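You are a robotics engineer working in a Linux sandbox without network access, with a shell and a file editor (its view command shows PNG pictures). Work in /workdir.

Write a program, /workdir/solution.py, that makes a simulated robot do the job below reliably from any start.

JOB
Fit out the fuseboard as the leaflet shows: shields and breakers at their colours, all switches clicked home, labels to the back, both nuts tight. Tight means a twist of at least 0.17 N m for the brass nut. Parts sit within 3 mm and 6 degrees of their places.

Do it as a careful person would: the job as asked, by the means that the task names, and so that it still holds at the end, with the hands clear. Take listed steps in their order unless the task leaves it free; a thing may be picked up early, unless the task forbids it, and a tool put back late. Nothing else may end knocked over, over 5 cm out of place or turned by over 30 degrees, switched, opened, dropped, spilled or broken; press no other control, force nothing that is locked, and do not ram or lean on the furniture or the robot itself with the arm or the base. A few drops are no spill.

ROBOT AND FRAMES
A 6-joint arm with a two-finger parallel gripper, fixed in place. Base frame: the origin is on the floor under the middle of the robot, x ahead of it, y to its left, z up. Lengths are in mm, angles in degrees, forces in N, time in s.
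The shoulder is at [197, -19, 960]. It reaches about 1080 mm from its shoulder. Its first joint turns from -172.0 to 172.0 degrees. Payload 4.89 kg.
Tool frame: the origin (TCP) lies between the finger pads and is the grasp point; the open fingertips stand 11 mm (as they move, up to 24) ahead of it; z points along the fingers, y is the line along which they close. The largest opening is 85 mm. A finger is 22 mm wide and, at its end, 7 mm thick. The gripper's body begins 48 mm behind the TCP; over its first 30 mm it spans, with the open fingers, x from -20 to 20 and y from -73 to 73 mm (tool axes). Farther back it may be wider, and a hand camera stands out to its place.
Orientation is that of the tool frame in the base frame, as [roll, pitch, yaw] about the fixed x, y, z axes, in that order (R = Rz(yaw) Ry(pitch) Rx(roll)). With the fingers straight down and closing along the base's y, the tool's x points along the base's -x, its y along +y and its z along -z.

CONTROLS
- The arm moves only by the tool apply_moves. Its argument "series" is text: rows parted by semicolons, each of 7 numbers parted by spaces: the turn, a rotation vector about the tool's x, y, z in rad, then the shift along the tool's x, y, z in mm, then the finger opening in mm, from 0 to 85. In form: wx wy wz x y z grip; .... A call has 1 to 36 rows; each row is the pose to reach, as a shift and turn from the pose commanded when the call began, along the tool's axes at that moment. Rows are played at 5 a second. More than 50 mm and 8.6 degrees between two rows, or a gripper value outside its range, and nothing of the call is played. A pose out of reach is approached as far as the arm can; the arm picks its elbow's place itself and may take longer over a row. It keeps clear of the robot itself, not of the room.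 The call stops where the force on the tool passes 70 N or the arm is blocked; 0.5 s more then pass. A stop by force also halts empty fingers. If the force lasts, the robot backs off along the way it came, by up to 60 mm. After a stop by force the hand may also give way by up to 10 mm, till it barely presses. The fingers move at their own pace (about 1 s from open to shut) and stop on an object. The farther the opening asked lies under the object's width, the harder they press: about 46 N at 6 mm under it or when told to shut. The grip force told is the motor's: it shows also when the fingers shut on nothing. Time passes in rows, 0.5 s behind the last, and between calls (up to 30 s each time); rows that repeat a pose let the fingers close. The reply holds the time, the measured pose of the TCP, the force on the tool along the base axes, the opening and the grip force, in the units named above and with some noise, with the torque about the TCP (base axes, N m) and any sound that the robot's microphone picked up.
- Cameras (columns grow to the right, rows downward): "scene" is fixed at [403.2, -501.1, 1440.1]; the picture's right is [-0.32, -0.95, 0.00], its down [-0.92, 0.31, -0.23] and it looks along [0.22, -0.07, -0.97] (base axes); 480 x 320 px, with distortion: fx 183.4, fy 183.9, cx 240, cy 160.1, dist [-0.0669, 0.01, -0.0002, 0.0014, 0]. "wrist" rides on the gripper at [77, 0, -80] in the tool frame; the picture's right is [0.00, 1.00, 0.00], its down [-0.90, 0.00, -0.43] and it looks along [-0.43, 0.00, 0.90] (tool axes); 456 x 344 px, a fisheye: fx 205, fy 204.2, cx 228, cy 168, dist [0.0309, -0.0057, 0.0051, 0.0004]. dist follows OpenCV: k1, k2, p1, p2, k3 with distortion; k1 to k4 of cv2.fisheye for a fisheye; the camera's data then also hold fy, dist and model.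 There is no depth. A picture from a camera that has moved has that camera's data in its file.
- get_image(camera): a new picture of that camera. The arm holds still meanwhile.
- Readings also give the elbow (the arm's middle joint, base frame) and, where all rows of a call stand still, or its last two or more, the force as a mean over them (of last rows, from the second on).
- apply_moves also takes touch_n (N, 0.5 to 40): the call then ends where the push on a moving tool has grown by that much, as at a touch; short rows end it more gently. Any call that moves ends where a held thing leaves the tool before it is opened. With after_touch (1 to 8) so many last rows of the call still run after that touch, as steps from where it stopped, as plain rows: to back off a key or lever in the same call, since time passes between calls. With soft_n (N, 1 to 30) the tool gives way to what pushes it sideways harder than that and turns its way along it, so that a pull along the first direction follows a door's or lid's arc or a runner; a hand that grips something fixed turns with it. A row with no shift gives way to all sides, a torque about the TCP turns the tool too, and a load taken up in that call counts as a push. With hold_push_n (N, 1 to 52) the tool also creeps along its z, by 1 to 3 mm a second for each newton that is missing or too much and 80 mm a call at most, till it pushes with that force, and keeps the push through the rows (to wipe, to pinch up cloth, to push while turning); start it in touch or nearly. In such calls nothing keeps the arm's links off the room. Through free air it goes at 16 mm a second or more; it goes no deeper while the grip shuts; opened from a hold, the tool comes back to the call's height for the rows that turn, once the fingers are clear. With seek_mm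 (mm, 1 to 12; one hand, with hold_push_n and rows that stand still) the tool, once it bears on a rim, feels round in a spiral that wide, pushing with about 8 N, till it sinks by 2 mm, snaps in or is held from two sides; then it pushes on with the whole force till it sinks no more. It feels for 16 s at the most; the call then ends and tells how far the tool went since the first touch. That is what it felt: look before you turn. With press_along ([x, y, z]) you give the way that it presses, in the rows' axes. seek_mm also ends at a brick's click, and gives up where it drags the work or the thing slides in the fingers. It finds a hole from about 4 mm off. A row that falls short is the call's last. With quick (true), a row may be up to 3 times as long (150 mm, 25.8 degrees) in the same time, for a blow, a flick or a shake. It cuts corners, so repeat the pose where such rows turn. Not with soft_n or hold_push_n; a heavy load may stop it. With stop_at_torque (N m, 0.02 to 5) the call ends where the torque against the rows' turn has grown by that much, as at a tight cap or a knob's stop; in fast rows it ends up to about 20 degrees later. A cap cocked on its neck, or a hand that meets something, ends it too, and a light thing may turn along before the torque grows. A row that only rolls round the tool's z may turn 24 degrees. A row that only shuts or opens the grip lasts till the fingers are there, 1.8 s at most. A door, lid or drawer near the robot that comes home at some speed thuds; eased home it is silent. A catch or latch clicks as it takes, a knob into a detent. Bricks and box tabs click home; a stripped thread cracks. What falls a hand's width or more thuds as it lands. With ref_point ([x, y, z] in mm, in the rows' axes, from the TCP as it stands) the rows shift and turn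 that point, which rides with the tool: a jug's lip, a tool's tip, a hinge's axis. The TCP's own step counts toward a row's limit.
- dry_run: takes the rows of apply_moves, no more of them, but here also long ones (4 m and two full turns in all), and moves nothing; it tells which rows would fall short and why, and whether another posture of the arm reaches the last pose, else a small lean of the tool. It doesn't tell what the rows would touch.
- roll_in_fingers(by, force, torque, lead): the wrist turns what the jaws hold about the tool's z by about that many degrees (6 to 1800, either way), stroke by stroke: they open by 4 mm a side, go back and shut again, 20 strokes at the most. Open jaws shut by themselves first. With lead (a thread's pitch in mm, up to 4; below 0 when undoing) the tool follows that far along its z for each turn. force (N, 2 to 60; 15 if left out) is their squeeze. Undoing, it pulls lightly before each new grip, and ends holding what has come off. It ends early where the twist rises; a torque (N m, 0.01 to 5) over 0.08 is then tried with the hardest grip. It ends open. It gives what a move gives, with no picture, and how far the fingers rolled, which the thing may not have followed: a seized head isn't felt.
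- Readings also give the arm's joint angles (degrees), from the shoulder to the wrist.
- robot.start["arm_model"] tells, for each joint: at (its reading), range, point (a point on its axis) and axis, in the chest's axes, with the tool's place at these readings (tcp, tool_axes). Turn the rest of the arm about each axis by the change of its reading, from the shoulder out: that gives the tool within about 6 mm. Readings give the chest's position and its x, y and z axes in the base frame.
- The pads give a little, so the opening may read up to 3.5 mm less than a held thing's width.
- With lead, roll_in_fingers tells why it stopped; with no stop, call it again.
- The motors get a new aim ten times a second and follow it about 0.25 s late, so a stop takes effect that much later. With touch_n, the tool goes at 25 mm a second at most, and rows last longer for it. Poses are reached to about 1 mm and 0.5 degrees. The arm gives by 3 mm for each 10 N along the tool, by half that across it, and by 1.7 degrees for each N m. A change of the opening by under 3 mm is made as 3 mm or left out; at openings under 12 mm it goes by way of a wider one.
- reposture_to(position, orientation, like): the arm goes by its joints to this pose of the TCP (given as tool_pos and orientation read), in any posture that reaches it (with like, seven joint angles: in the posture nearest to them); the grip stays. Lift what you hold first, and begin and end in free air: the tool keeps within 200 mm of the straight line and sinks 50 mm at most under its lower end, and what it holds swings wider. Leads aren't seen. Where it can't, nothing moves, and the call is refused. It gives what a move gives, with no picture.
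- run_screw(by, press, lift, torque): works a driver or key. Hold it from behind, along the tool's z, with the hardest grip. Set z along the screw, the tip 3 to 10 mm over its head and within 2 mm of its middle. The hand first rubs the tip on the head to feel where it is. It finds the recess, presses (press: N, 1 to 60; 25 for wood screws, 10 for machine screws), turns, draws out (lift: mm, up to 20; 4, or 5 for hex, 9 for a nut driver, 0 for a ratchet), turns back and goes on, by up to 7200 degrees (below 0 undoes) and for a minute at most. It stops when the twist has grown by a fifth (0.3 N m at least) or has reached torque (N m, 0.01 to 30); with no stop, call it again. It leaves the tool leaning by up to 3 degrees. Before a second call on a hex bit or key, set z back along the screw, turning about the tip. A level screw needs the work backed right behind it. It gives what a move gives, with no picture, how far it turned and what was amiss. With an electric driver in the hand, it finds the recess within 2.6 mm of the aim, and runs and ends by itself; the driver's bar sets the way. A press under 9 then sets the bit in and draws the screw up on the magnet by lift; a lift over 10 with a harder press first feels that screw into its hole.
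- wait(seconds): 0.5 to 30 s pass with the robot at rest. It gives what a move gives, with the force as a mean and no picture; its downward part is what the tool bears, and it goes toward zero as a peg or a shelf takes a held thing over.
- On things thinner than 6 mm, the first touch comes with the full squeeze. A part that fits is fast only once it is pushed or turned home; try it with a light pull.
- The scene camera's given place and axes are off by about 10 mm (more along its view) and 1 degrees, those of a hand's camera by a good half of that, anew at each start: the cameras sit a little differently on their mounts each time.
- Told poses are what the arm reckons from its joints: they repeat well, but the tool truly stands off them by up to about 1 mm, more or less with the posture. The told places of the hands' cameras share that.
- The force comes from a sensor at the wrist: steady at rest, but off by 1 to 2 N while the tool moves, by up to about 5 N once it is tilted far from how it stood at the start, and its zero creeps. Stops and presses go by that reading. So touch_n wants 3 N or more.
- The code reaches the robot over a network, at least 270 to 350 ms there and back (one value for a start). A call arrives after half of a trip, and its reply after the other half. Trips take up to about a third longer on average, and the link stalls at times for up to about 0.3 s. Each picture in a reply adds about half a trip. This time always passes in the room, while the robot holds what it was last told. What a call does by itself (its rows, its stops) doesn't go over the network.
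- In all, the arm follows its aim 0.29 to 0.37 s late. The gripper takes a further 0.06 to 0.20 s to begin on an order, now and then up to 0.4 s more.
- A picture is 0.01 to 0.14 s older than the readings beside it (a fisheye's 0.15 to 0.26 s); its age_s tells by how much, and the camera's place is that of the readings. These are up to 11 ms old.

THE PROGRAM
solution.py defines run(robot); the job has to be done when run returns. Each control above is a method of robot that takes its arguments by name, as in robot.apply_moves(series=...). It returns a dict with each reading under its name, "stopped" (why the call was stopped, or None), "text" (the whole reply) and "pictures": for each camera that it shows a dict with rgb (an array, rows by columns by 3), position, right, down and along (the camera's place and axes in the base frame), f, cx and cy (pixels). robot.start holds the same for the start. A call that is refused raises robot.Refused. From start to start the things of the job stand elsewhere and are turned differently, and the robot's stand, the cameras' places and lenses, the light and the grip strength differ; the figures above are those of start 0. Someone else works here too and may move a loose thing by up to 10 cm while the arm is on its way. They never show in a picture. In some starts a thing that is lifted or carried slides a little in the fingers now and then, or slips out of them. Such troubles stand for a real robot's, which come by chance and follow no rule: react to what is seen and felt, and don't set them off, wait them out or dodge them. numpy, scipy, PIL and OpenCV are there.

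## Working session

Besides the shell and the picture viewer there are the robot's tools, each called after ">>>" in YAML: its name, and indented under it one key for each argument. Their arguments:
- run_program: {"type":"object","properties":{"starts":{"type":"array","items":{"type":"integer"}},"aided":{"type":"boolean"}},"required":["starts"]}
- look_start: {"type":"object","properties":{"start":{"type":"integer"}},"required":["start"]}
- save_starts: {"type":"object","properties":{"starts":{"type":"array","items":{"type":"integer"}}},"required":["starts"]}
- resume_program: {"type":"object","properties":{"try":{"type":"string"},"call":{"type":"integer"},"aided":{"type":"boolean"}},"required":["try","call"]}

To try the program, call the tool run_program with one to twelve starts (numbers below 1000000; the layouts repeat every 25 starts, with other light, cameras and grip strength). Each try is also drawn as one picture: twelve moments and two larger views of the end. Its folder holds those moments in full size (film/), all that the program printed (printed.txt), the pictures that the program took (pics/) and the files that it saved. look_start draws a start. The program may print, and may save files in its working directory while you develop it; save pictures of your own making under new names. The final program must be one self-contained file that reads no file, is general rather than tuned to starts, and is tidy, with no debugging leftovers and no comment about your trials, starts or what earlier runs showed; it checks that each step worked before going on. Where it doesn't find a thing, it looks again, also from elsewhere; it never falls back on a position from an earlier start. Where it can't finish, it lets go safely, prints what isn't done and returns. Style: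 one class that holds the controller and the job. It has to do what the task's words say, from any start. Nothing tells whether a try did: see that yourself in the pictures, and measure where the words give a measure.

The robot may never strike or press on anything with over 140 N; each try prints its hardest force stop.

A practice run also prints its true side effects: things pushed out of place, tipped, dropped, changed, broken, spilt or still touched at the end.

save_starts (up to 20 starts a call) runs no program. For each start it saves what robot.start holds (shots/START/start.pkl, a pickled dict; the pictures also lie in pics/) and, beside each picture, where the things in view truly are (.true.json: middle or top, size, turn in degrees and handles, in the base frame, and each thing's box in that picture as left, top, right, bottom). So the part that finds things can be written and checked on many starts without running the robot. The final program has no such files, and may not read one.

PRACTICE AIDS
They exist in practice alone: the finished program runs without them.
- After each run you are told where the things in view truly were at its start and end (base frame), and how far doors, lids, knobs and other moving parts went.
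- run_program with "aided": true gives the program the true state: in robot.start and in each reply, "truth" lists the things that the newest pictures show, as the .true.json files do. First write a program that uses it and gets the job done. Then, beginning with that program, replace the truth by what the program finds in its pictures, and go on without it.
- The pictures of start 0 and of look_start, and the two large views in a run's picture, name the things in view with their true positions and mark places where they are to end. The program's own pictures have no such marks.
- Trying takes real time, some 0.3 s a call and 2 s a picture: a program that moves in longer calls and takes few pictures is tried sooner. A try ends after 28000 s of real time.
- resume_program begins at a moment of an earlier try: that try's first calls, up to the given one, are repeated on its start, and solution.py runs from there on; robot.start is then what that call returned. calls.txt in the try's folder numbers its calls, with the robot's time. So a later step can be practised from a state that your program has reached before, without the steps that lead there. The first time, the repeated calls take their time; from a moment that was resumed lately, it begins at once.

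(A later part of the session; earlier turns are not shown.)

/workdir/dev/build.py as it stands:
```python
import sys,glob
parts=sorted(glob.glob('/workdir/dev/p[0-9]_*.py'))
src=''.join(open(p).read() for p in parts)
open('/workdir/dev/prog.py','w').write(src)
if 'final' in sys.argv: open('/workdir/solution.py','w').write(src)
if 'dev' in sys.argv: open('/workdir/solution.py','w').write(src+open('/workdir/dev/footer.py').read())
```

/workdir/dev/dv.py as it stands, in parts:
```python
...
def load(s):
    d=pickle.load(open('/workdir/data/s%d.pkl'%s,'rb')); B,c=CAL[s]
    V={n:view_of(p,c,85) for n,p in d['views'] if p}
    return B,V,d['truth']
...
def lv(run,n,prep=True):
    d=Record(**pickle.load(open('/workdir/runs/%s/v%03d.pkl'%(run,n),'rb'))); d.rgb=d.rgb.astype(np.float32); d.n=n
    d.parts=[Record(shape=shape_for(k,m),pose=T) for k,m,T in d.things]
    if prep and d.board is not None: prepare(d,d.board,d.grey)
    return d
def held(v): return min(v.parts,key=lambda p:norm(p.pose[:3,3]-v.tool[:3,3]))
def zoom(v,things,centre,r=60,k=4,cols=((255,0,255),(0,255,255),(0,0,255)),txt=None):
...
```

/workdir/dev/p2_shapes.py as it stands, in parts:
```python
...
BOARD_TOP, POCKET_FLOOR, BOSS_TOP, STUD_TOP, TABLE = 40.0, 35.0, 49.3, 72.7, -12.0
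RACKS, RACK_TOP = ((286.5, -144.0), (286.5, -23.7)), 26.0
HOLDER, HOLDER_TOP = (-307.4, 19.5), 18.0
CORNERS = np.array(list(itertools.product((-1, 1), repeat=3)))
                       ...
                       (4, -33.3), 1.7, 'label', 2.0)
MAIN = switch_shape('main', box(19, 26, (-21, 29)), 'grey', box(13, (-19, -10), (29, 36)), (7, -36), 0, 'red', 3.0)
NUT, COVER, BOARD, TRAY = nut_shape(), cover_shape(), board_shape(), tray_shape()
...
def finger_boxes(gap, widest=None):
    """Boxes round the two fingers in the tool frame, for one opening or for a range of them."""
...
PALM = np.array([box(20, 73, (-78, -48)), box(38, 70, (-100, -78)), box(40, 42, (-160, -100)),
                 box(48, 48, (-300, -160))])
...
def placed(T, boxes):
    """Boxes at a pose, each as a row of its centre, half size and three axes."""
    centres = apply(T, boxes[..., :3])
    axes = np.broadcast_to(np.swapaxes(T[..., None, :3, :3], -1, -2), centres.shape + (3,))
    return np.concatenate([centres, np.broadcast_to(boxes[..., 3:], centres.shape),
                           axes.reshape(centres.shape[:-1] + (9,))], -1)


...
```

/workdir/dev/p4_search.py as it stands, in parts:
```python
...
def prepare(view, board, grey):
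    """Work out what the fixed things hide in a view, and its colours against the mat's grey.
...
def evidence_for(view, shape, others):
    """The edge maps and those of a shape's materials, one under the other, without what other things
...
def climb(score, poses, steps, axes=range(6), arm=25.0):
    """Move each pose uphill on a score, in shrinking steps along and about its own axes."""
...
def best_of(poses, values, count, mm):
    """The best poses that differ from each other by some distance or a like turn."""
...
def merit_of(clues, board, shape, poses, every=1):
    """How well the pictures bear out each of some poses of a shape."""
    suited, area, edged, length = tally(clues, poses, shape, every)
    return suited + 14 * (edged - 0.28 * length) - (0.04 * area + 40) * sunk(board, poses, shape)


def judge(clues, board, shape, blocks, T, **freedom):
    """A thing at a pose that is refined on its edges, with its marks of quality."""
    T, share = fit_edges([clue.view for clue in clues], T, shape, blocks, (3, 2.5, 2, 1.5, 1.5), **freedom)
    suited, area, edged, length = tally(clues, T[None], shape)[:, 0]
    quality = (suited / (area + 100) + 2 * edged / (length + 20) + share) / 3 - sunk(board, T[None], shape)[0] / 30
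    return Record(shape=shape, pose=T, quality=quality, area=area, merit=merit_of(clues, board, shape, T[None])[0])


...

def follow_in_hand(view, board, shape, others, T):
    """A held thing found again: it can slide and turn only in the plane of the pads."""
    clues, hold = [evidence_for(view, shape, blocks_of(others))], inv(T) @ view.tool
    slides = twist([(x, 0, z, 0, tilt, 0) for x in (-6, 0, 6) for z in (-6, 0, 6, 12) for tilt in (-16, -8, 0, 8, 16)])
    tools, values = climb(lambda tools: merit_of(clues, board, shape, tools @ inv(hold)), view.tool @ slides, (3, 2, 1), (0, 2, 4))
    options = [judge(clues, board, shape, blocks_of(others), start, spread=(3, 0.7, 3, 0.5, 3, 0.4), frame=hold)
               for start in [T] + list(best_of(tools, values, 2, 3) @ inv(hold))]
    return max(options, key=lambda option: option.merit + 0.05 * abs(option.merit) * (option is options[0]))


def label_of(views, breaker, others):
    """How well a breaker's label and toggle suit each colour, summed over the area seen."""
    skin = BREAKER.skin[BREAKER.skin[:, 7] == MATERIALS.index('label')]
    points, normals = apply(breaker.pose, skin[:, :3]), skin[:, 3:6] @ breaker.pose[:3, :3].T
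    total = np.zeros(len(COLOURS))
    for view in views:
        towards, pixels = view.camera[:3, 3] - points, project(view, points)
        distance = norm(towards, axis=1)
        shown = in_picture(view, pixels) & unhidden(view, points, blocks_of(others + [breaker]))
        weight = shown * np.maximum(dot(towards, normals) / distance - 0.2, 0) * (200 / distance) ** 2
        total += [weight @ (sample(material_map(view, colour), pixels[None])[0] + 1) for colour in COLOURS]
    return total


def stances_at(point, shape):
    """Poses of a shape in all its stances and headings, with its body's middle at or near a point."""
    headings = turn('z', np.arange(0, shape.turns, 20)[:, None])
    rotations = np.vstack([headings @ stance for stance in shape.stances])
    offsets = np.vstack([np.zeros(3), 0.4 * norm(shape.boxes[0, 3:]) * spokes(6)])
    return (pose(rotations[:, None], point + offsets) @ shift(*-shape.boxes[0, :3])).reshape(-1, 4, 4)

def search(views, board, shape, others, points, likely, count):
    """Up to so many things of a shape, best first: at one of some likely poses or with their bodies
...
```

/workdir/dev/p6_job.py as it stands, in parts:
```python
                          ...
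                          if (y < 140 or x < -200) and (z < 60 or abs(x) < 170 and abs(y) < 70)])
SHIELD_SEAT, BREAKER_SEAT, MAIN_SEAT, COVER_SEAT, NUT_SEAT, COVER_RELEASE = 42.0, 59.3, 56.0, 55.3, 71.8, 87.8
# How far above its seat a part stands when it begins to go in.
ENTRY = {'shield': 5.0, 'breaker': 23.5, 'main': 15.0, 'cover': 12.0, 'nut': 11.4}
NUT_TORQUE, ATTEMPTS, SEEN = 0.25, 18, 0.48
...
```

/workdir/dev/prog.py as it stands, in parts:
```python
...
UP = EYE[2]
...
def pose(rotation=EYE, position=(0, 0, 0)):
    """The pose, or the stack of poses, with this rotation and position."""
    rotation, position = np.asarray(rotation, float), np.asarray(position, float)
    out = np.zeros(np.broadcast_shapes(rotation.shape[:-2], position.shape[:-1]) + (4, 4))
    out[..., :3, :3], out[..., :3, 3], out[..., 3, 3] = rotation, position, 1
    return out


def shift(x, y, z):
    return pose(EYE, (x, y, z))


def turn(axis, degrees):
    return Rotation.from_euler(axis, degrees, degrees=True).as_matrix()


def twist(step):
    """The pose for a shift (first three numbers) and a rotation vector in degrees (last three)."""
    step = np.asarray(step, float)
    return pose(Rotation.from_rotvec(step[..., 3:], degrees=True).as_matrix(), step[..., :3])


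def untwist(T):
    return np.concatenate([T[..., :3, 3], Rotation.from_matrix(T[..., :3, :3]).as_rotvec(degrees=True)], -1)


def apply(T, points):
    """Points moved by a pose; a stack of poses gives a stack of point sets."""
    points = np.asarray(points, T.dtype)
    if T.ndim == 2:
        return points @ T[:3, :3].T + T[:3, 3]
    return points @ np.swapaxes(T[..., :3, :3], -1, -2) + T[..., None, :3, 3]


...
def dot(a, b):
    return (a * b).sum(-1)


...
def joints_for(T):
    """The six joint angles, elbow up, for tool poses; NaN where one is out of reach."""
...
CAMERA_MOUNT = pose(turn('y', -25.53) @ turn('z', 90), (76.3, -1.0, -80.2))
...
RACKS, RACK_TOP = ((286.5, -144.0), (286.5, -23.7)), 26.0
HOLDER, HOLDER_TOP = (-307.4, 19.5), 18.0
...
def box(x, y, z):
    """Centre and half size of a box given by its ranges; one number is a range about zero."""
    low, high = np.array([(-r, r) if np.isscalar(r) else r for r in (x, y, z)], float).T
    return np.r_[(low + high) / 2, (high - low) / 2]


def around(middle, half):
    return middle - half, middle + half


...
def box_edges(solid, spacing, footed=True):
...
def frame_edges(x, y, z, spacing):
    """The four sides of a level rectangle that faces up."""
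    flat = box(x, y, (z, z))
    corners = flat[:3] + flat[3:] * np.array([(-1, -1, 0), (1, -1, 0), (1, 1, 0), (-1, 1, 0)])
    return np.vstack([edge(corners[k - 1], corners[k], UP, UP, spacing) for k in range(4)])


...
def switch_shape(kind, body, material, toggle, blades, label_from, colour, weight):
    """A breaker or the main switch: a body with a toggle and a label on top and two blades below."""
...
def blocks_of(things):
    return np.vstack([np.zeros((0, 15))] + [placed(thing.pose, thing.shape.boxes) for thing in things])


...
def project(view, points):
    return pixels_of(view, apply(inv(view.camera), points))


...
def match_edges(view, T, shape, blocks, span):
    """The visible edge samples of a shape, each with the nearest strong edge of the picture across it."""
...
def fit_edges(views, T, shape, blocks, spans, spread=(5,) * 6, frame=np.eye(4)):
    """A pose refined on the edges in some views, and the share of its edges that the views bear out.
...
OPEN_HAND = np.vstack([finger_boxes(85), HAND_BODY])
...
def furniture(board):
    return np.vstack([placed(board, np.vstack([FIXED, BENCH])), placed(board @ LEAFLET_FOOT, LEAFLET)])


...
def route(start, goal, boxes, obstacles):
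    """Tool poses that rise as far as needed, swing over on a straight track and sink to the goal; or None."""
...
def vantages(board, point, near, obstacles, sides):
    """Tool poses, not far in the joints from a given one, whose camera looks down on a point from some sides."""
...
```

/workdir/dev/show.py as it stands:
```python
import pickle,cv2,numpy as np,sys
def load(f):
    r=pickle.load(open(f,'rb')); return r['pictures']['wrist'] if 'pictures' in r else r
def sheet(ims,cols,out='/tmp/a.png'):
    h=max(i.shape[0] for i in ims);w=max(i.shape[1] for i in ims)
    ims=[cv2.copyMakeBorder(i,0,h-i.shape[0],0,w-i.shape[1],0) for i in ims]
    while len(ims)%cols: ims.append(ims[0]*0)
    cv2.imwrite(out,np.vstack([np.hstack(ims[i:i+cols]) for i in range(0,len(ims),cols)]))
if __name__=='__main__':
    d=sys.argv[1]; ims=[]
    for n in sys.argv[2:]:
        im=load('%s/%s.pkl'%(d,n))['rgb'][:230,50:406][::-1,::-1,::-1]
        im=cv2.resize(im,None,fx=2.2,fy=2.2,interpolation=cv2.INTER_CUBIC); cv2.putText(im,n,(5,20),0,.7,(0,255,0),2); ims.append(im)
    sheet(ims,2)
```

View /tmp/a.png

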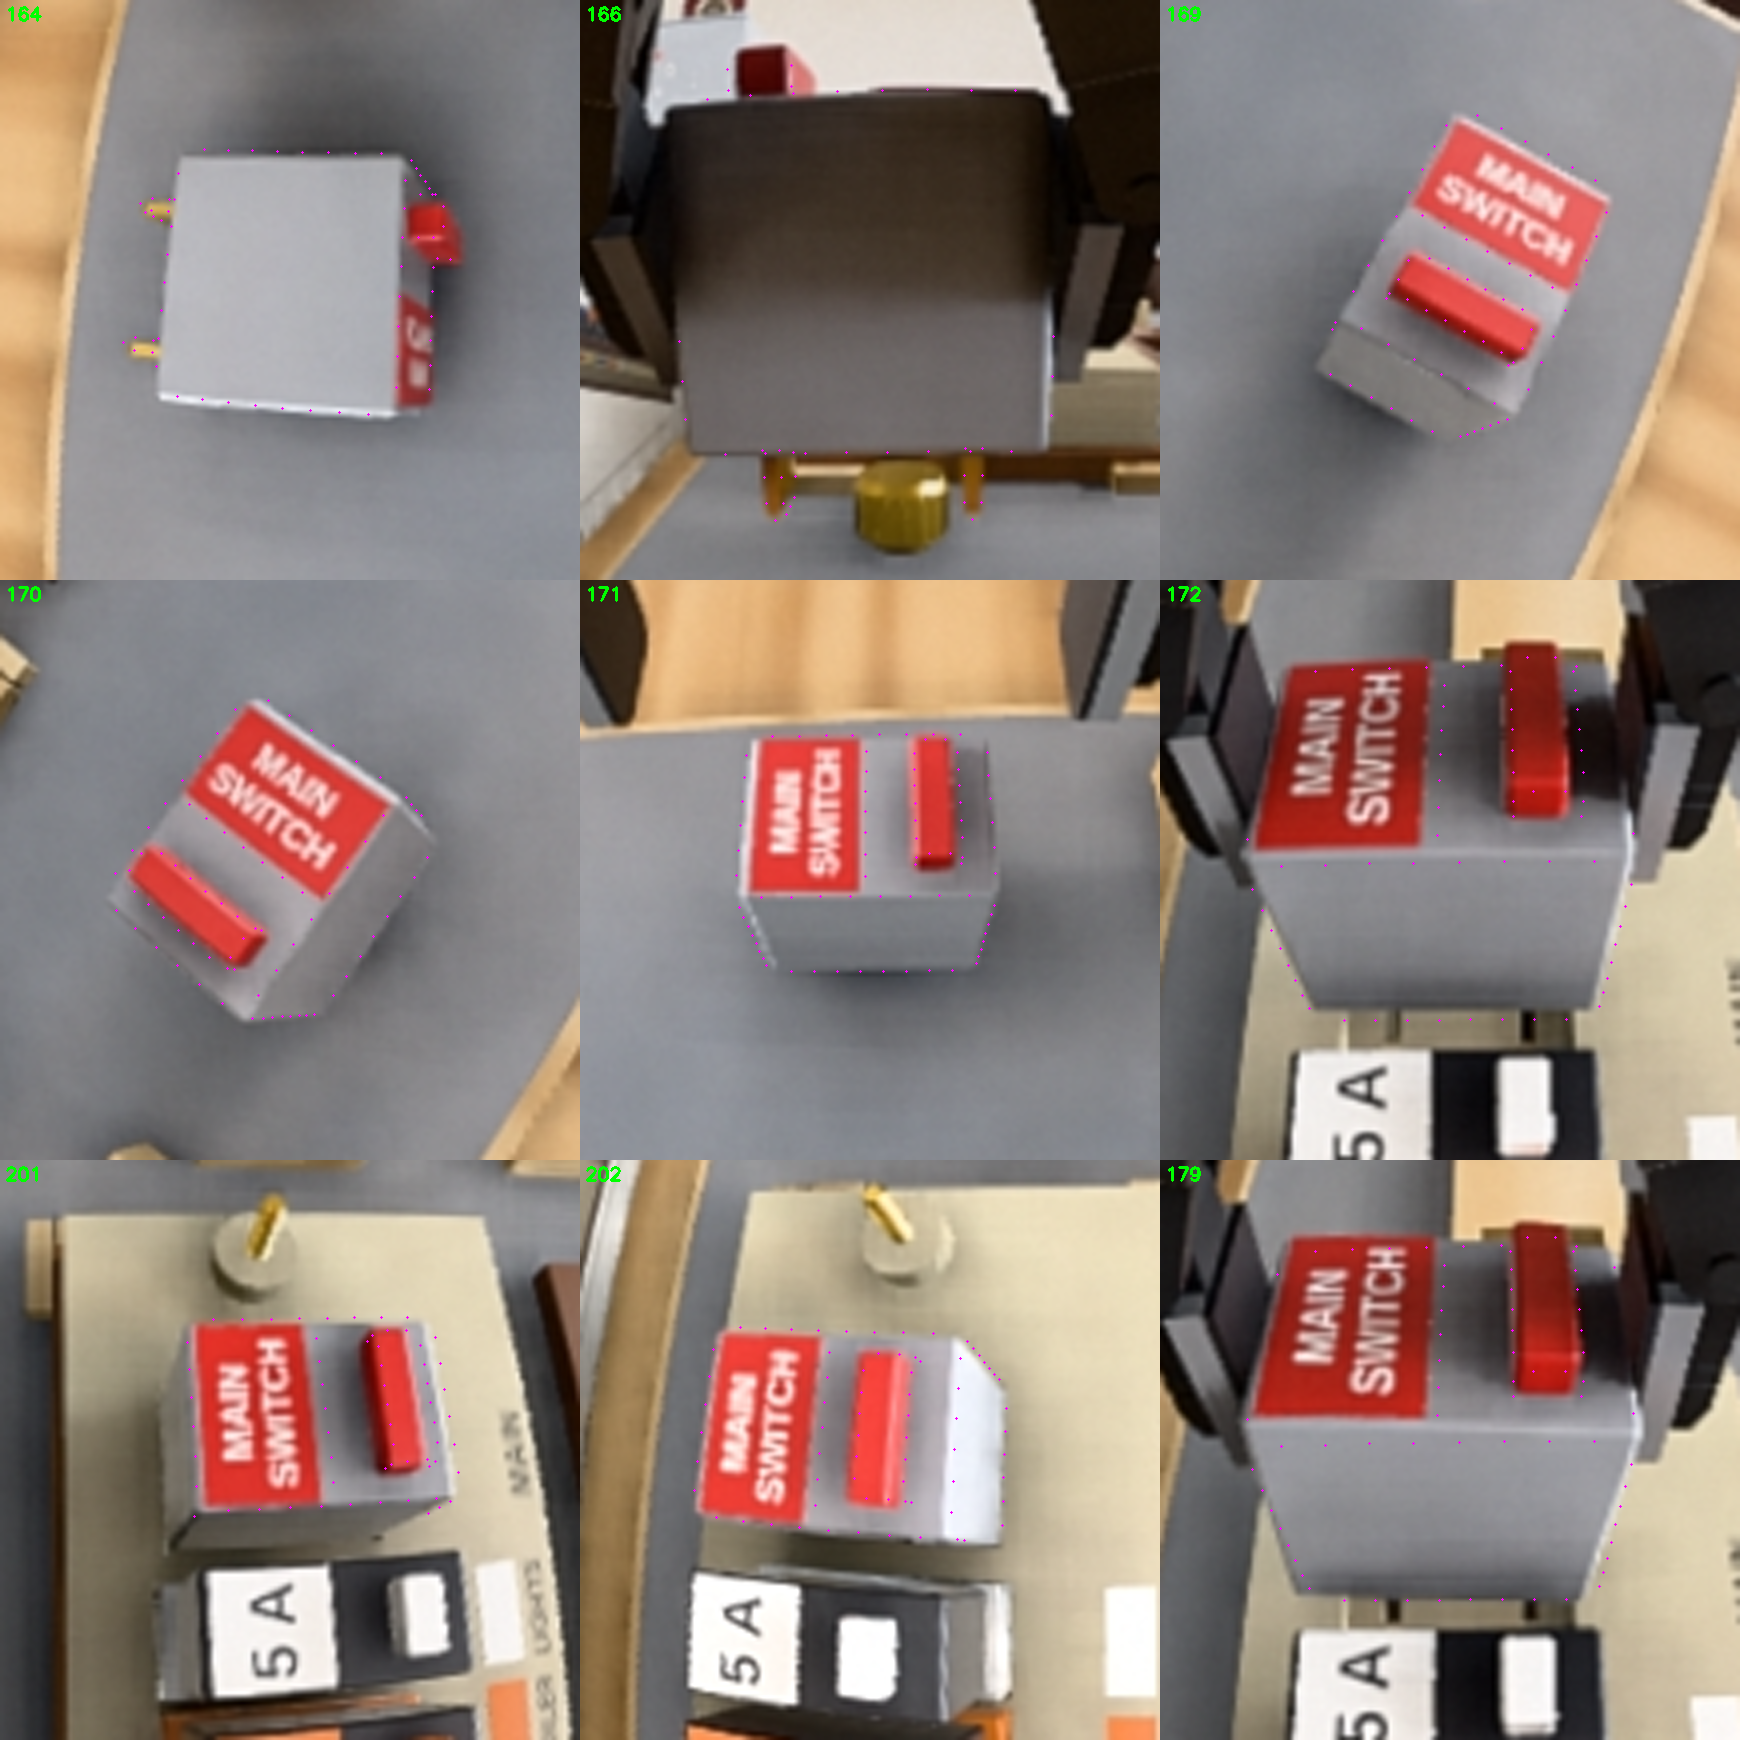

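```bash
cd /workdir/dev; cat > t_dim.py <<'E'
from dv import *
np.set_printoptions(linewidth=200,suppress=True,precision=2)
R='014_start0'
G=[((163,164,165),[-306.5,-87.7,17.8,-128,0,-126]),((169,170,171),[-305.9,-87.7,36,0,0,178]),((201,202),[93,0,57,0,0,0]),((159,160,161),[-309.3,88.5,18.3,-126,-3,-124]),((190,191,192),[-223.4,-123.1,18.3,1,90,1]),((196,197,198),[-309.2,-89.4,35,0,0,-1])]
V=[[lv(R,n,False) for n in ns] for ns,_ in G]; P=[vs[0].board@twist(t) for vs,(_,t) in zip(V,G)]
def mk(d): return switch_shape('main', box(d[0], d[1], (d[2], d[3])), 'grey', box(d[4], (d[5], d[6]), (d[3], 36)), (d[7], -36), d[8], 'red', 3.0)
d=np.array([19,26,-22,28,15,-17.3,-9.3,7,1.7])
for it,span in enumerate((4,3,3,2,2,1.5,1.5)):
    sh=mk(d); P=[fit_edges(vs,T,sh,blocks_of([]),(span,span))[0] for vs,T in zip(V,P)]
    M=[(g,m) for g,(vs,T) in enumerate(zip(V,P)) for v in vs for m in [match_edges(v,T,sh,blocks_of([]),span)] if m]
    J=[]
    for k in range(len(d)):
        e=d.copy(); e[k]-=0.002*np.sign(e[k]) if k not in(6,) else -0.0; e[k]=e[k] if k!=6 else d[k]-.002
        s2=mk(e)
        if len(s2.edges)!=len(sh.edges): J.append(0*sh.edges[:,:3]); continue
        J.append((s2.edges[:,:3]-sh.edges[:,:3])/(e[k]-d[k]))
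    J=np.array(J); idx=[norm(m.points[:,None]-sh.edges[None,:,:3],axis=2).argmin(1) for g,m in M]
    def res(x):
        out=[]
        for (g,m),i in zip(M,idx):
            pts=m.points+np.einsum('k,kij->ij',x[:9],J[:,i])
            out.append(np.sqrt(m.weight)*dot(project(m.view,apply(P[g]@twist(x[9+6*g:15+6*g]),pts))-m.pixels,m.across))
        return np.r_[np.concatenate(out),x*.1]
    x=least_squares(res,np.zeros(9+6*len(G)),loss='soft_l1',f_scale=.5).x; d=d+x[:9]; P=[T@twist(x[9+6*g:15+6*g]) for g,T in enumerate(P)]
print(d); print(np.array([untwist(inv(vs[0].board)@T) for vs,T in zip(V,P)]))
ims=[]
for n in (18,159,160,161,13):
    v=lv(R,n,False); c=apply(v.board,(*HOLDER,18))
    sh=Record(boxes=np.zeros((0,6)),edges=np.vstack([frame_edges(around(HOLDER[0],9),around(HOLDER[1],20.5),18,4),frame_edges(around(HOLDER[0],27.2),around(HOLDER[1],32.5),18,4)]))
    ims.append(zoom(v,[Record(shape=sh,pose=v.board)],c,45,5))
sheet(ims[1:],4)
E
python t_dim.py
```

```text
[ 18.4   25.78 -21.9   27.9   13.82 -16.    -9.38   6.74   2.28]
[[-305.49  -87.26   18.26 -126.03    0.96 -126.15]
 [-306.44  -87.39   35.82    0.46    2.4   178.09]
 [  92.59    0.37   57.44   -0.05    0.03   -0.46]
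 [-308.18   88.79   18.95 -125.2    -2.86 -124.48]
 [-222.46 -123.04   19.      0.87   90.12    1.28]
 [-309.87  -87.79   35.6    -0.38    0.56    0.12]]
```

View /tmp/a.png

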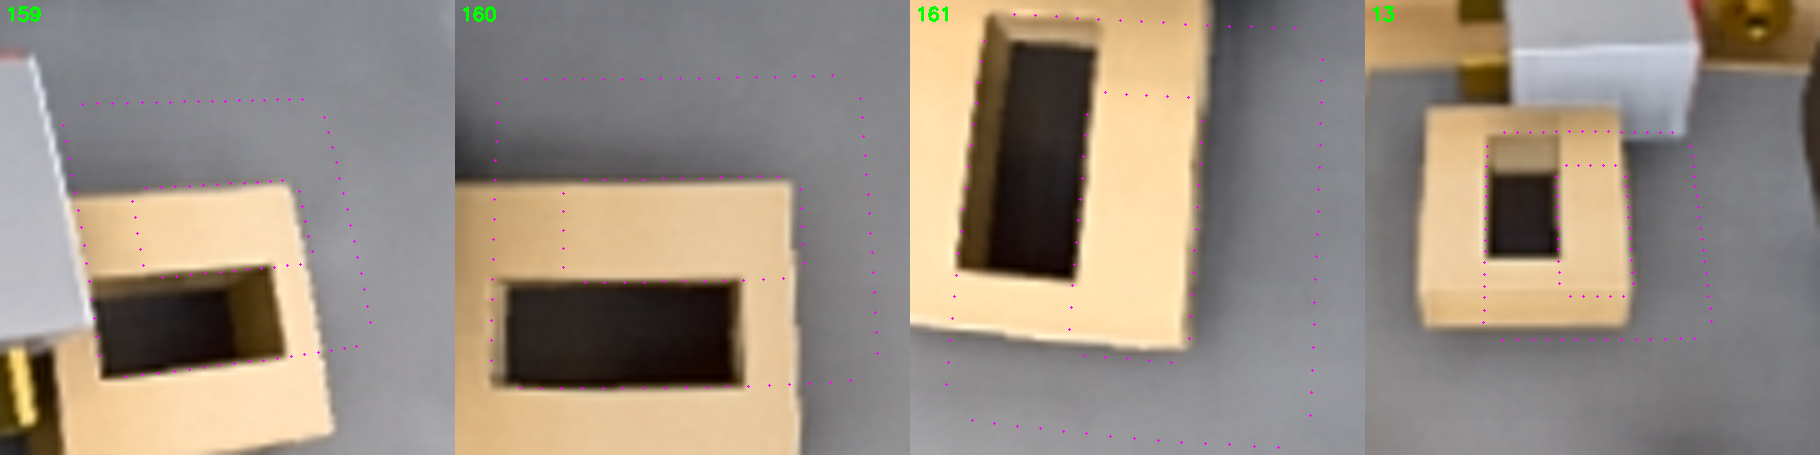

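```bash
cd /workdir/dev; python - <<'E'
from dv import *
def st(hx,hy,h,slots,sx,sy):
    b=box(hx,hy,(0,h)); return Record(boxes=b[None],edges=np.vstack([box_edges(b,5,False)]+[frame_edges(around(x,sx),sy,h,4) for x in slots]))
H=st(27.2,32.5,18,[0],9,21); K=st(78.2,30,26,(-60,0,60),7.4,20.8)
for s in range(25):
    B,V,tr=load(s); o=[]
    for sh,p,ns in ((H,(-325,31),('sur0','sur1','sur2','sur3')),(K,RACKS[0],('sur5','sur6','sur7','sur8')),(K,RACKS[1],('sur5','sur6','sur7','sur8'))):
        T,q=fit_edges([V[n] for n in ns if n in V],B@shift(*p,0),sh,blocks_of([]),(6,4,3,2,1.5),(9,9,3,.01,.01,5))
        o.append('%.2f %s'%(q,untwist(inv(B)@T)[[0,1,2,5]].round(1)))
    if s%2==0: print(s,*o)
E
```

```text
0 0.77 [-3.25e+02  3.07e+01 -2.00e-01  5.00e-01] 0.77 [ 2.861e+02 -1.432e+02 -1.000e-01  1.000e-01] 0.49 [ 2.861e+02 -2.270e+01  1.000e-01  1.000e-01]
2 0.71 [-324.7   31.3   -0.8    0.4] 0.72 [ 2.859e+02 -1.434e+02 -3.000e-01  1.000e-01] 0.48 [ 2.852e+02 -2.440e+01  2.000e-01 -5.000e-01]
4 0.75 [-325.1   31.5   -0.4    0.5] 0.79 [ 2.858e+02 -1.437e+02 -4.000e-01  1.000e-01] 0.52 [ 2.859e+02 -2.370e+01 -1.000e-01 -3.000e-01]
6 0.77 [-3.252e+02  3.130e+01 -1.200e+00  3.000e-01] 0.78 [ 2.858e+02 -1.437e+02 -5.000e-01  1.000e-01] 0.53 [285.8 -22.7  -0.8   0. ]
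8 0.75 [-325.    31.5   -1.1    0. ] 0.78 [ 2.861e+02 -1.437e+02 -3.000e-01  1.000e-01] 0.48 [286.2 -24.4   0.6  -0.4]
10 0.76 [-325.    31.8   -1.     0.6] 0.75 [ 2.860e+02 -1.436e+02 -2.000e-01  0.000e+00] 0.51 [ 2.858e+02 -2.430e+01  1.000e-01 -2.000e-01]
12 0.77 [-325.3   30.8   -0.4    0.9] 0.89 [ 2.860e+02 -1.435e+02 -3.000e-01  1.000e-01] 0.51 [285.9 -24.2   0.3   0. ]
14 0.45 [-3.248e+02  3.050e+01  2.700e+00  1.000e-01] 0.92 [ 2.861e+02 -1.436e+02 -3.000e-01  1.000e-01] 0.53 [286.  -23.5  -0.9  -0.7]
16 0.77 [-3.253e+02  3.100e+01 -2.000e-01 -1.000e-01] 0.73 [ 2.861e+02 -1.431e+02 -6.000e-01  1.000e-01] 0.49 [ 2.859e+02 -2.310e+01 -7.000e-01 -2.000e-01]
18 0.75 [-325.    31.8   -1.2    0.9] 0.69 [ 2.860e+02 -1.432e+02 -5.000e-01  1.000e-01] 0.46 [ 2.858e+02 -2.270e+01 -5.000e-01  1.000e-01]
20 0.77 [-3.252e+02  3.100e+01 -7.000e-01  1.000e-01] 0.64 [ 2.86e+02 -1.43e+02 -2.00e-01  3.00e-01] 0.52 [285.8 -23.9   0.4  -0.4]
22 0.76 [-3.251e+02  3.000e+01 -3.000e-01  4.000e-01] 0.73 [ 2.862e+02 -1.425e+02 -5.000e-01  2.000e-01] 0.43 [ 2.86e+02 -2.29e+01 -6.00e-01 -2.00e-01]
24 0.71 [-3.251e+02  3.120e+01 -1.200e+00 -1.000e-01] 0.74 [ 2.861e+02 -1.429e+02 -1.000e-01 -1.000e-01] 0.45 [285.7 -23.5  -2.7  -0.3]
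```

```bash
cd /workdir/dev; cat > ed.py <<'E'
def sub(f,a,b):
    s=open(f).read(); assert s.count(a)==1,(f,a,s.count(a)); open(f,'w').write(s.replace(a,b))
def between(f,a,b,new):
    s=open(f).read(); i=s.index(a); j=s.index(b,i+1) if b else len(s); open(f,'w').write(s[:i]+new+s[j:])
E
python - <<'E'
from ed import *
sub('p2_shapes.py',"((286.5, -144.0), (286.5, -23.7))","((286.0, -143.5), (286.0, -23.5))")
sub('p2_shapes.py',"(-307.4, 19.5), 18.0","(-325.0, 31.0), 18.0")
sub('p2_shapes.py',"box(19, 26, (-21, 29)), 'grey', box(13, (-19, -10), (29, 36)), (7, -36), 0, 'red', 3.0)","box(18.7, 26, (-22, 28)), 'grey', box(14, (-16.3, -9.2), (28, 36)), (7, -36), 2.2,\n                    'red', 3.0)")
sub('p6_job.py',"42.0, 59.3, 56.0, 55.3","42.0, 59.3, 57.0, 55.3")
sub('p6_job.py',"'main': 15.0","'main': 14.0")
sub('p4_search.py',"return Record(shape=shape, pose=T, quality=quality, area=area, merit=","return Record(shape=shape, pose=T, quality=quality, share=share, area=area,\n                  merit=")
between('p4_search.py','def follow_in_hand(','def label_of(','''def follow_in_hand(view, board, shape, others, T):
    """A held thing found again. One view tells little of its distance, so that is kept unless the
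    thing has clearly slid, which it can only in the plane of the pads."""
    clues, solid, hold = [evidence_for(view, shape, blocks_of(others))], blocks_of(others), inv(T) @ view.tool
    x, _, z = apply(inv(view.tool), T[:3, 3]) - CAMERA_MOUNT[:3, 3]
    sight_line = pose(hold[:3, :3] @ turn('y', np.degrees(np.arctan2(x, z))))
    spread = (0.02, 0.3, 0.02, 0.3, 0.1, 0.2) if shape is COVER else (0.5, 0.3, 0.04, 0.05, 0.15, 0.1)
    kept = judge(clues, board, shape, solid, T, spread=spread, frame=sight_line)
    slides = twist([(x, 0, z, 0, tilt, 0) for x in (-6, 0, 6) for z in (-6, 0, 6, 12) for tilt in (-16, -8, 0, 8, 16)])
    tools, values = climb(lambda tools: merit_of(clues, board, shape, tools @ inv(hold)), view.tool @ slides, (3, 2, 1), (0, 2, 4))
    slid = max((judge(clues, board, shape, solid, start, spread=(3, 0.5, 3, 0.1, 3, 0.1), frame=hold)
                for start in [T] + list(best_of(tools, values, 3, 3) @ inv(hold))), key=lambda option: option.quality)
    kept.slid, slid.slid = False, True
    kept.other = slid
    return slid if slid.quality > kept.quality + 0.08 else kept


def settle(views, T, shape, blocks):
    """A pose refined in some views, and set level if that suits them about as well."""
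    T, share = fit_edges(views, T, shape, blocks, (2, 1.5, 1.5), (2, 2, 2, 1, 1, 1))
    k = abs(T[2, :3]).argmax()
    tipped = np.cross(np.sign(T[2, k]) * T[:3, k], UP)
    if norm(tipped) > 0.14 or shape is NUT and k != 2:
        return T
    flat = pose(Rotation.from_rotvec(np.arcsin(norm(tipped)) * tipped / (norm(tipped) + 1e-9)).as_matrix() @ T[:3, :3], T[:3, 3])
    flat, flat_share = fit_edges(views, flat, shape, blocks, (2, 1.5, 1.5), (2, 2, 2, 1e-3, 1e-3, 1), pose(flat[:3, :3].T))
    return flat if flat_share > share - 0.04 else T


''')
E
python build.py; cat > t_ih.py <<'E'
from dv import *
import sys,re
np.set_printoptions(linewidth=200,suppress=True,precision=1)
R=sys.argv[1]; L=open('../runs/%s/log.txt'%R).read().split('\n'); first=False
for l in L:
    if ' pick ' in l: first=True
    m=re.search(r'follow_in_hand (\w+) v(\d+)',l)
    if m and first:
        first=False; v=lv(R,int(m[2]),False); p=held(v); o=[q for q in v.parts if q is not p]
        gap=2*abs(apply(inv(v.tool),v.hand[0,:3])[1])-7.5
        v.hand=placed(v.tool,np.vstack([finger_boxes(gap+float(sys.argv[2])),PALM[:2]])); prepare(v,v.board,v.grey)
        f=follow_in_hand(v,v.board,p.shape,o,p.pose); g=getattr(f,'other',f)
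        d=lambda f:untwist(inv(v.tool)@f.pose@inv(p.pose)@v.tool)
        print(m[1],m[2],'SLID' if f.slid else '','q%.2f s%.2f'%(f.quality,f.share),d(f),'| q%.2f s%.2f'%(g.quality,g.share),d(g)[[0,2,4]])
E
python t_ih.py 014_start0 4
python - <<'E'
from dv import *
np.set_printoptions(linewidth=200,suppress=True,precision=0)
v=lv('014_start0',132,False); w=lv('014_start0',133,False)
print(joints_for(v.tool),joints_for(w.tool),untwist(inv(v.board)@v.tool),untwist(inv(v.board)@w.tool))
ob=np.vstack([furniture(v.board),blocks_of(v.parts)])
p=min(v.parts,key=lambda p:norm(apply(inv(v.board),p.pose[:3,3])-(322,-235,12)))
for g in vantages(v.board,p.pose[:3,3],v.tool,ob,[(12,-55),(-12,55)]): print(joints_for(g),untwist(inv(v.board)@g),route(v.tool,g,OPEN_HAND,ob) is None)
E
```

```text
green_sh 29  q0.87 s0.75 [ 0.4  0.1  0.3 -0.   0.   0. ] | q0.90 s0.81 [-0.7  2.1 -1. ]
red_sh 35 SLID q0.89 s0.86 [-1.3  0.2  2.4 -0.   0.4  0. ] | q0.89 s0.86 [-1.3  2.4  0.4]
red_sh 40  q0.96 s0.83 [-0.3 -0.1 -0.3  0.  -0.  -0. ] | q0.97 s0.84 [-0.4  0.2 -1.3]
red_sh 44 SLID q0.88 s0.84 [-2.6  0.2  1.9  0.   2.  -0. ] | q0.88 s0.84 [-2.6  1.9  2. ]
red_sh 49  q0.97 s0.82 [-0.4  0.3 -0.3 -0.   0.   0. ] | q0.97 s0.87 [-1.3  0.4 -0.6]
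red_sh 53  q0.69 s0.75 [-0.2  0.1 -0.1  0.   0.   0. ] | q0.75 s0.86 [-0.2 -0.1 -3.7]
yellow_sh 59  q0.92 s0.75 [ 0.4 -0.1  0.3  0.   0.  -0. ] | q0.97 s0.84 [-0.4  1.7 -2. ]
blue_sh 65  q0.95 s0.84 [-0.   0.3 -0.   0.   0.  -0. ] | q0.97 s0.86 [-0.3  0.5 -0.5]
blue_sh 70  q0.95 s0.78 [-0.3 -0.1 -0.2  0.   0.  -0. ] | q0.99 s0.88 [-1.8  1.4  0.3]
blue_sh 74  q0.89 s0.74 [ 0.2 -0.   0.2  0.   0.  -0. ] | q0.93 s0.82 [-1.3  1.9  0.9]
orange_sh 80 SLID q0.69 s0.82 [-2.6  0.1  3.8 -0.   0.7  0. ] | q0.69 s0.82 [-2.6  3.8  0.7]
white_sh 86  q0.78 s0.80 [-0.1  0.  -0.1 -0.  -0.   0. ] | q0.81 s0.82 [-0.7  0.8 -0.9]
white_sh 91  q0.84 s0.78 [ 0.3 -0.1  0.2 -0.  -0.   0. ] | q0.87 s0.83 [-0.8  1.5  1.1]
white_sh 96  q0.78 s0.73 [-0.2 -0.  -0.2 -0.   0.   0. ] | q0.85 s0.85 [-1.7  1.6  2.7]
white_sh 101  q0.74 s0.72 [-0.1  0.1 -0.1 -0.   0.   0. ] | q0.81 s0.78 [-2.9 -0.   6.9]
breaker 110  q0.64 s0.70 [-0.1  0.2 -0.   0.   0.  -0. ] | q0.68 s0.77 [-0.9  0.7  1. ]
breaker 116  q0.94 s0.79 [-0.1  0.3 -0.1  0.  -0.  -0. ] | q0.98 s0.87 [-1.3  0.7  2.1]
breaker 120  q0.84 s0.87 [-0.1  0.2 -0.  -0.   0.   0. ] | q0.84 s0.88 [-0.6  0.4  0.5]
breaker 124  q0.68 s0.71 [-0.   0.2 -0.   0.   0.  -0. ] | q0.72 s0.76 [-1.7  0.6  2.2]
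breaker 130  q0.55 s0.76 [ 0.1  0.3  0.1  0.  -0.  -0. ] | q0.56 s0.78 [ 0.4  0.1 -0.6]
breaker 136  q0.93 s0.86 [-0.   0.1 -0.  -0.  -0.   0. ] | q0.93 s0.88 [-0.4  0.6 -0.4]
breaker 140  q0.75 s0.81 [ 0.8 -0.   0.6  0.  -0.  -0. ] | q0.77 s0.86 [-0.3  2.  -0.5]
breaker 144  q0.62 s0.67 [-0.2  0.1 -0.1  0.   0.  -0. ] | q0.64 s0.69 [-0.9 -0.   1.2]
breaker 150  q0.67 s0.68 [ 0.2  0.2  0.2  0.  -0.  -0. ] | q0.73 s0.78 [-2.5  3.6  0.4]
breaker 156  q0.56 s0.75 [-0.3  0.3 -0.2  0.   0.  -0. ] | q0.60 s0.76 [-3.2  2.   3.1]
main 162 SLID q0.72 s0.79 [-0.6 -0.4 -0.5  0.   2.3 -0. ] | q0.72 s0.79 [-0.6 -0.5  2.3]
main 166  q0.41 s0.72 [-0.4  0.1 -0.3 -0.   0.   0. ] | q0.42 s0.73 [-0.1 -1.5 -0.8]
main 172 SLID q0.76 s0.83 [-2.5  0.  -0.8 -0.   1.1  0. ] | q0.76 s0.83 [-2.5 -0.8  1.1]
main 179 SLID q0.66 s0.64 [-5.  -0.4  0.7 -0.  -1.3  0. ] | q0.66 s0.64 [-5.   0.7 -1.3]
main 193  q0.41 s0.73 [-0.8  0.1 -0.7 -0.   0.   0. ] | q0.45 s0.80 [-0.5 -1.6 -2.9]
main 199  q0.61 s0.64 [-0.  -0.1 -0.  -0.   0.   0. ] | q0.65 s0.63 [-4.8  3.  -3. ]
cover 209  q0.92 s0.86 [ 0.2 -0.1 -0.  -0.1  0.  -0.2] | q0.97 s0.93 [10.4 -0.8  0. ]
nut 226  q0.59 s0.58 [-0.  -0.1 -0.   0.   0.   0. ] | q0.64 s0.64 [-1.5 -0.2  5.3]
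nut 232  q0.71 s0.70 [ 0.1 -0.   0.1 -0.   0.   0. ] | q0.73 s0.76 [-2.7  3.1  3.7]
nut 236  q0.57 s0.79 [ 0.6  0.1  0.4  0.  -0.  -0. ] | q0.63 s0.71 [-4.9 12.9 -2.8]
nut 241  q0.65 s0.68 [ 0.2  0.1  0.1  0.  -0.  -0. ] | q0.70 s0.78 [-3.   0.3  9. ]
[-74.  30.  88. 118.  90.  61.] [-109.   37.   84.  121.   90.  116.] [  20.  -54.  149.   -0. -180.    0.] [ 379. -269.  102. -127. -127.    0.]
[-109.   37.   84.  121.   90.  116.] [ 378. -269.  101. -127. -127.   -0.] True
[-106.   26.  104.  129.   90.  119.] [ 268. -293.  101. -127. -127.   -0.] False
```

```bash
cd /workdir/dev; ls; wc -l p[0-9]_*.py footer.py build.py; cat p1_geometry.py
```

```text
__pycache__
all.sh
build.py
dv.py
ed.py
ex.py
footer.py
geo.py
he0.npy
lib0.py
meas.py
meas0.pkl
meas1.pkl
meas2.py
p1_geometry.py
p2_shapes.py
p3_vision.py
p4_search.py
p5_planning.py
p6_job.py
prog.py
show.py
survey_sol.py
sv.py
sv2.py
t1.py
t_cal.py
t_col.py
t_col2.py
t_col3.py
t_dim.py
t_find.py
t_ih.py
t_keep.py
t_map.py
t_ov.py
t_plan.py
  173 p1_geometry.py
  206 p2_shapes.py
  205 p3_vision.py
  306 p4_search.py
  231 p5_planning.py
  556 p6_job.py
   62 footer.py
    6 build.py
 1745 total
"""Fit out the fuseboard: shields, breakers, main switch, cover frame and two brass nuts.

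The hand camera is calibrated on the board, and every part is found by fitting its shape to several
pictures. A planner picks grasps that are clear of the surroundings, and stands a toppled part up
or lays it down anew where it cannot go to its place in one go. Each step is checked by eye or feel.

Lengths are in mm. Poses are 4 x 4 matrices in the robot's base frame. The board frame has its
origin on the mat under the middle of the row of pockets, x to the right and y to the back.
"""
import itertools
from functools import partial
from types import SimpleNamespace as Record

import cv2
import numpy as np
from numpy.linalg import inv, norm
from scipy.ndimage import gaussian_filter1d
from scipy.optimize import least_squares, linear_sum_assignment
from scipy.spatial.transform import Rotation

# ------------------------------------------------------------------------------------------ poses

EYE = np.eye(3)
UP = EYE[2]
FINGERS_DOWN = np.diag([1.0, -1.0, -1.0])


def pose(rotation=EYE, position=(0, 0, 0)):
    """The pose, or the stack of poses, with this rotation and position."""
    rotation, position = np.asarray(rotation, float), np.asarray(position, float)
    out = np.zeros(np.broadcast_shapes(rotation.shape[:-2], position.shape[:-1]) + (4, 4))
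    out[..., :3, :3], out[..., :3, 3], out[..., 3, 3] = rotation, position, 1
    return out


def shift(x, y, z):
    return pose(EYE, (x, y, z))


def turn(axis, degrees):
    return Rotation.from_euler(axis, degrees, degrees=True).as_matrix()


def twist(step):
    """The pose for a shift (first three numbers) and a rotation vector in degrees (last three)."""
    step = np.asarray(step, float)
    return pose(Rotation.from_rotvec(step[..., 3:], degrees=True).as_matrix(), step[..., :3])


def untwist(T):
    return np.concatenate([T[..., :3, 3], Rotation.from_matrix(T[..., :3, :3]).as_rotvec(degrees=True)], -1)


def apply(T, points):
    """Points moved by a pose; a stack of poses gives a stack of point sets."""
    points = np.asarray(points, T.dtype)
    if T.ndim == 2:
        return points @ T[:3, :3].T + T[:3, 3]
    return points @ np.swapaxes(T[..., :3, :3], -1, -2) + T[..., None, :3, 3]


def moved(T, by):
    """The pose shifted along the base axes."""
    return pose(EYE, by) @ T


def apart(A, B):
    """Distance and angle between two poses."""
    step = untwist(inv(A) @ B)
    return norm(step[..., :3], axis=-1), norm(step[..., 3:], axis=-1)


def line(A, B, mm=40.0, degrees=7.5):
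    """Poses from A (left out) straight to B, in steps no longer than given."""
    step = untwist(inv(A) @ B)
    count = int(np.ceil(max(1, norm(step[:3]) / mm, norm(step[3:]) / degrees)))
    return list(A @ twist(np.arange(1, count + 1)[:, None] / count * step))


def lean(direction):
    """Angle of a unit vector from the vertical."""
    return np.degrees(np.arccos(np.clip(direction[..., 2], -1, 1)))


def heading_of(direction):
    return np.degrees(np.arctan2(direction[..., 1], direction[..., 0]))


def level(T):
    """The pose stood upright, with the heading of its x axis kept."""
    return pose(turn('z', heading_of(T[:3, 0])), T[:3, 3])


def dot(a, b):
    return (a * b).sum(-1)


# -------------------------------------------------------------------------------------------- arm

ARM_ROOT = np.array([60.0, 0.0, 960.0])
UPPER_ARM, FOREARM, WRIST_ASIDE, WRIST_AHEAD, HAND_LENGTH = 425.0, 392.0, 134.0, 100.0, 242.0
JOINT_LOW = np.array([-165, -60, 14, -30, 32, -168])
JOINT_HIGH = np.array([60, 100, 155, 222, 136, 168])


def arm_axes(first):
    """The directions ahead of and to the left of the arm for angles (rad) of its first joint."""
    c, s = np.cos(first), np.sin(first)
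    return np.stack([c, s, 0 * c], -1), np.stack([-s, c, 0 * c], -1)


def joints_for(T):
    """The six joint angles, elbow up, for tool poses; NaN where one is out of reach."""
    x, z = T[..., :3, 0], T[..., :3, 2]
    wrist = T[..., :3, 3] - HAND_LENGTH * z - ARM_ROOT
    with np.errstate(invalid='ignore', divide='ignore'):
        q1 = np.arctan2(wrist[..., 1], wrist[..., 0]) - np.arcsin(WRIST_ASIDE / norm(wrist[..., :2], axis=-1))
        ahead, left = arm_axes(q1)
        link = np.cross(z, left)
        link /= norm(link, axis=-1, keepdims=True)
        end = wrist - WRIST_AHEAD * link
        r, h = dot(end, ahead), end[..., 2]
        q3 = np.arccos((r * r + h * h - UPPER_ARM ** 2 - FOREARM ** 2) / (2 * UPPER_ARM * FOREARM))
        q2 = np.arctan2(r, h) - np.arctan2(FOREARM * np.sin(q3), UPPER_ARM + FOREARM * np.cos(q3))
        q4 = q2 + q3 + np.arctan2(link[..., 2], dot(link, ahead))
        q5 = np.arccos(dot(z, left))
        q6 = np.arctan2(dot(np.cross(x, link), z), -dot(link, x))
    return np.degrees(np.stack([q1, q2, q3, q4, q5, q6], -1))


def arm_chain(joints):
    """The tool pose for joint angles, and points along the forearm and the wrist."""
    q1, q2, q3, q4, q5, q6 = np.moveaxis(np.radians(joints)[..., None], -2, 0)
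    ahead, left = arm_axes(q1[..., 0])
    elbow = ARM_ROOT + UPPER_ARM * (np.sin(q2) * ahead + np.cos(q2) * UP)
    end = elbow + FOREARM * (np.sin(q2 + q3) * ahead + np.cos(q2 + q3) * UP)
    link = np.cos(q4 - q2 - q3) * ahead + np.sin(q4 - q2 - q3) * UP
    wrist = end + WRIST_ASIDE * left + WRIST_AHEAD * link
    z = np.cos(q5) * left + np.sin(q5) * np.cross(left, link)
    x = -np.cos(q6) * link - np.sin(q6) * np.cross(z, link)
    points = [(elbow + end) / 2, end - 15 * left, end + 60 * left, end + WRIST_ASIDE * left - 20 * link,
              end + WRIST_ASIDE * left + 40 * link, wrist - 20 * z, wrist + 30 * z]
    return pose(np.stack([x, np.cross(z, x), z], -1), wrist + HAND_LENGTH * z), np.stack(points, -2)


def allowed(joints):
    """Whether the arm is inside its limits and clear of its own stand."""
    with np.errstate(invalid='ignore'):
        clear = joints[..., 0] > -108 - 0.5 * np.maximum(joints[..., 1] - 32, 0)
        return clear & ((joints > JOINT_LOW) & (joints < JOINT_HIGH)).all(-1)


def joint_line(a, b):
    """Tool poses, each within a row's limits of the one before, as the joints go from a to b."""
    path = arm_chain(a + np.linspace(0, 1, 21)[:, None] * (b - a))[0]
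    mm, degrees = apart(path[:-1], path[1:])
    count = int(np.ceil(20 * max(mm.max() / 42, degrees.max() / 7.8, 0.01)))
    return arm_chain(a + np.arange(1, count + 1)[:, None] / count * (b - a))[0]


def fingertip(gap):
    """How far the fingertips stand ahead of the TCP at this opening."""
    return np.sqrt(57.5 ** 2 - (gap / 2 - 5.5) ** 2) - 33


CAMERA_MOUNT = pose(turn('y', -25.53) @ turn('z', 90), (76.3, -1.0, -80.2))


def camera_at(position, heading, tilt=0.0):
    """The tool pose that puts the camera at a place. It stands off the tool towards the heading;
    tilt raises its view on the fingers' side."""
    rotation = turn('z', heading) @ FINGERS_DOWN @ turn('y', -tilt)
    return pose(rotation, np.asarray(position) - rotation @ CAMERA_MOUNT[:3, 3])
```

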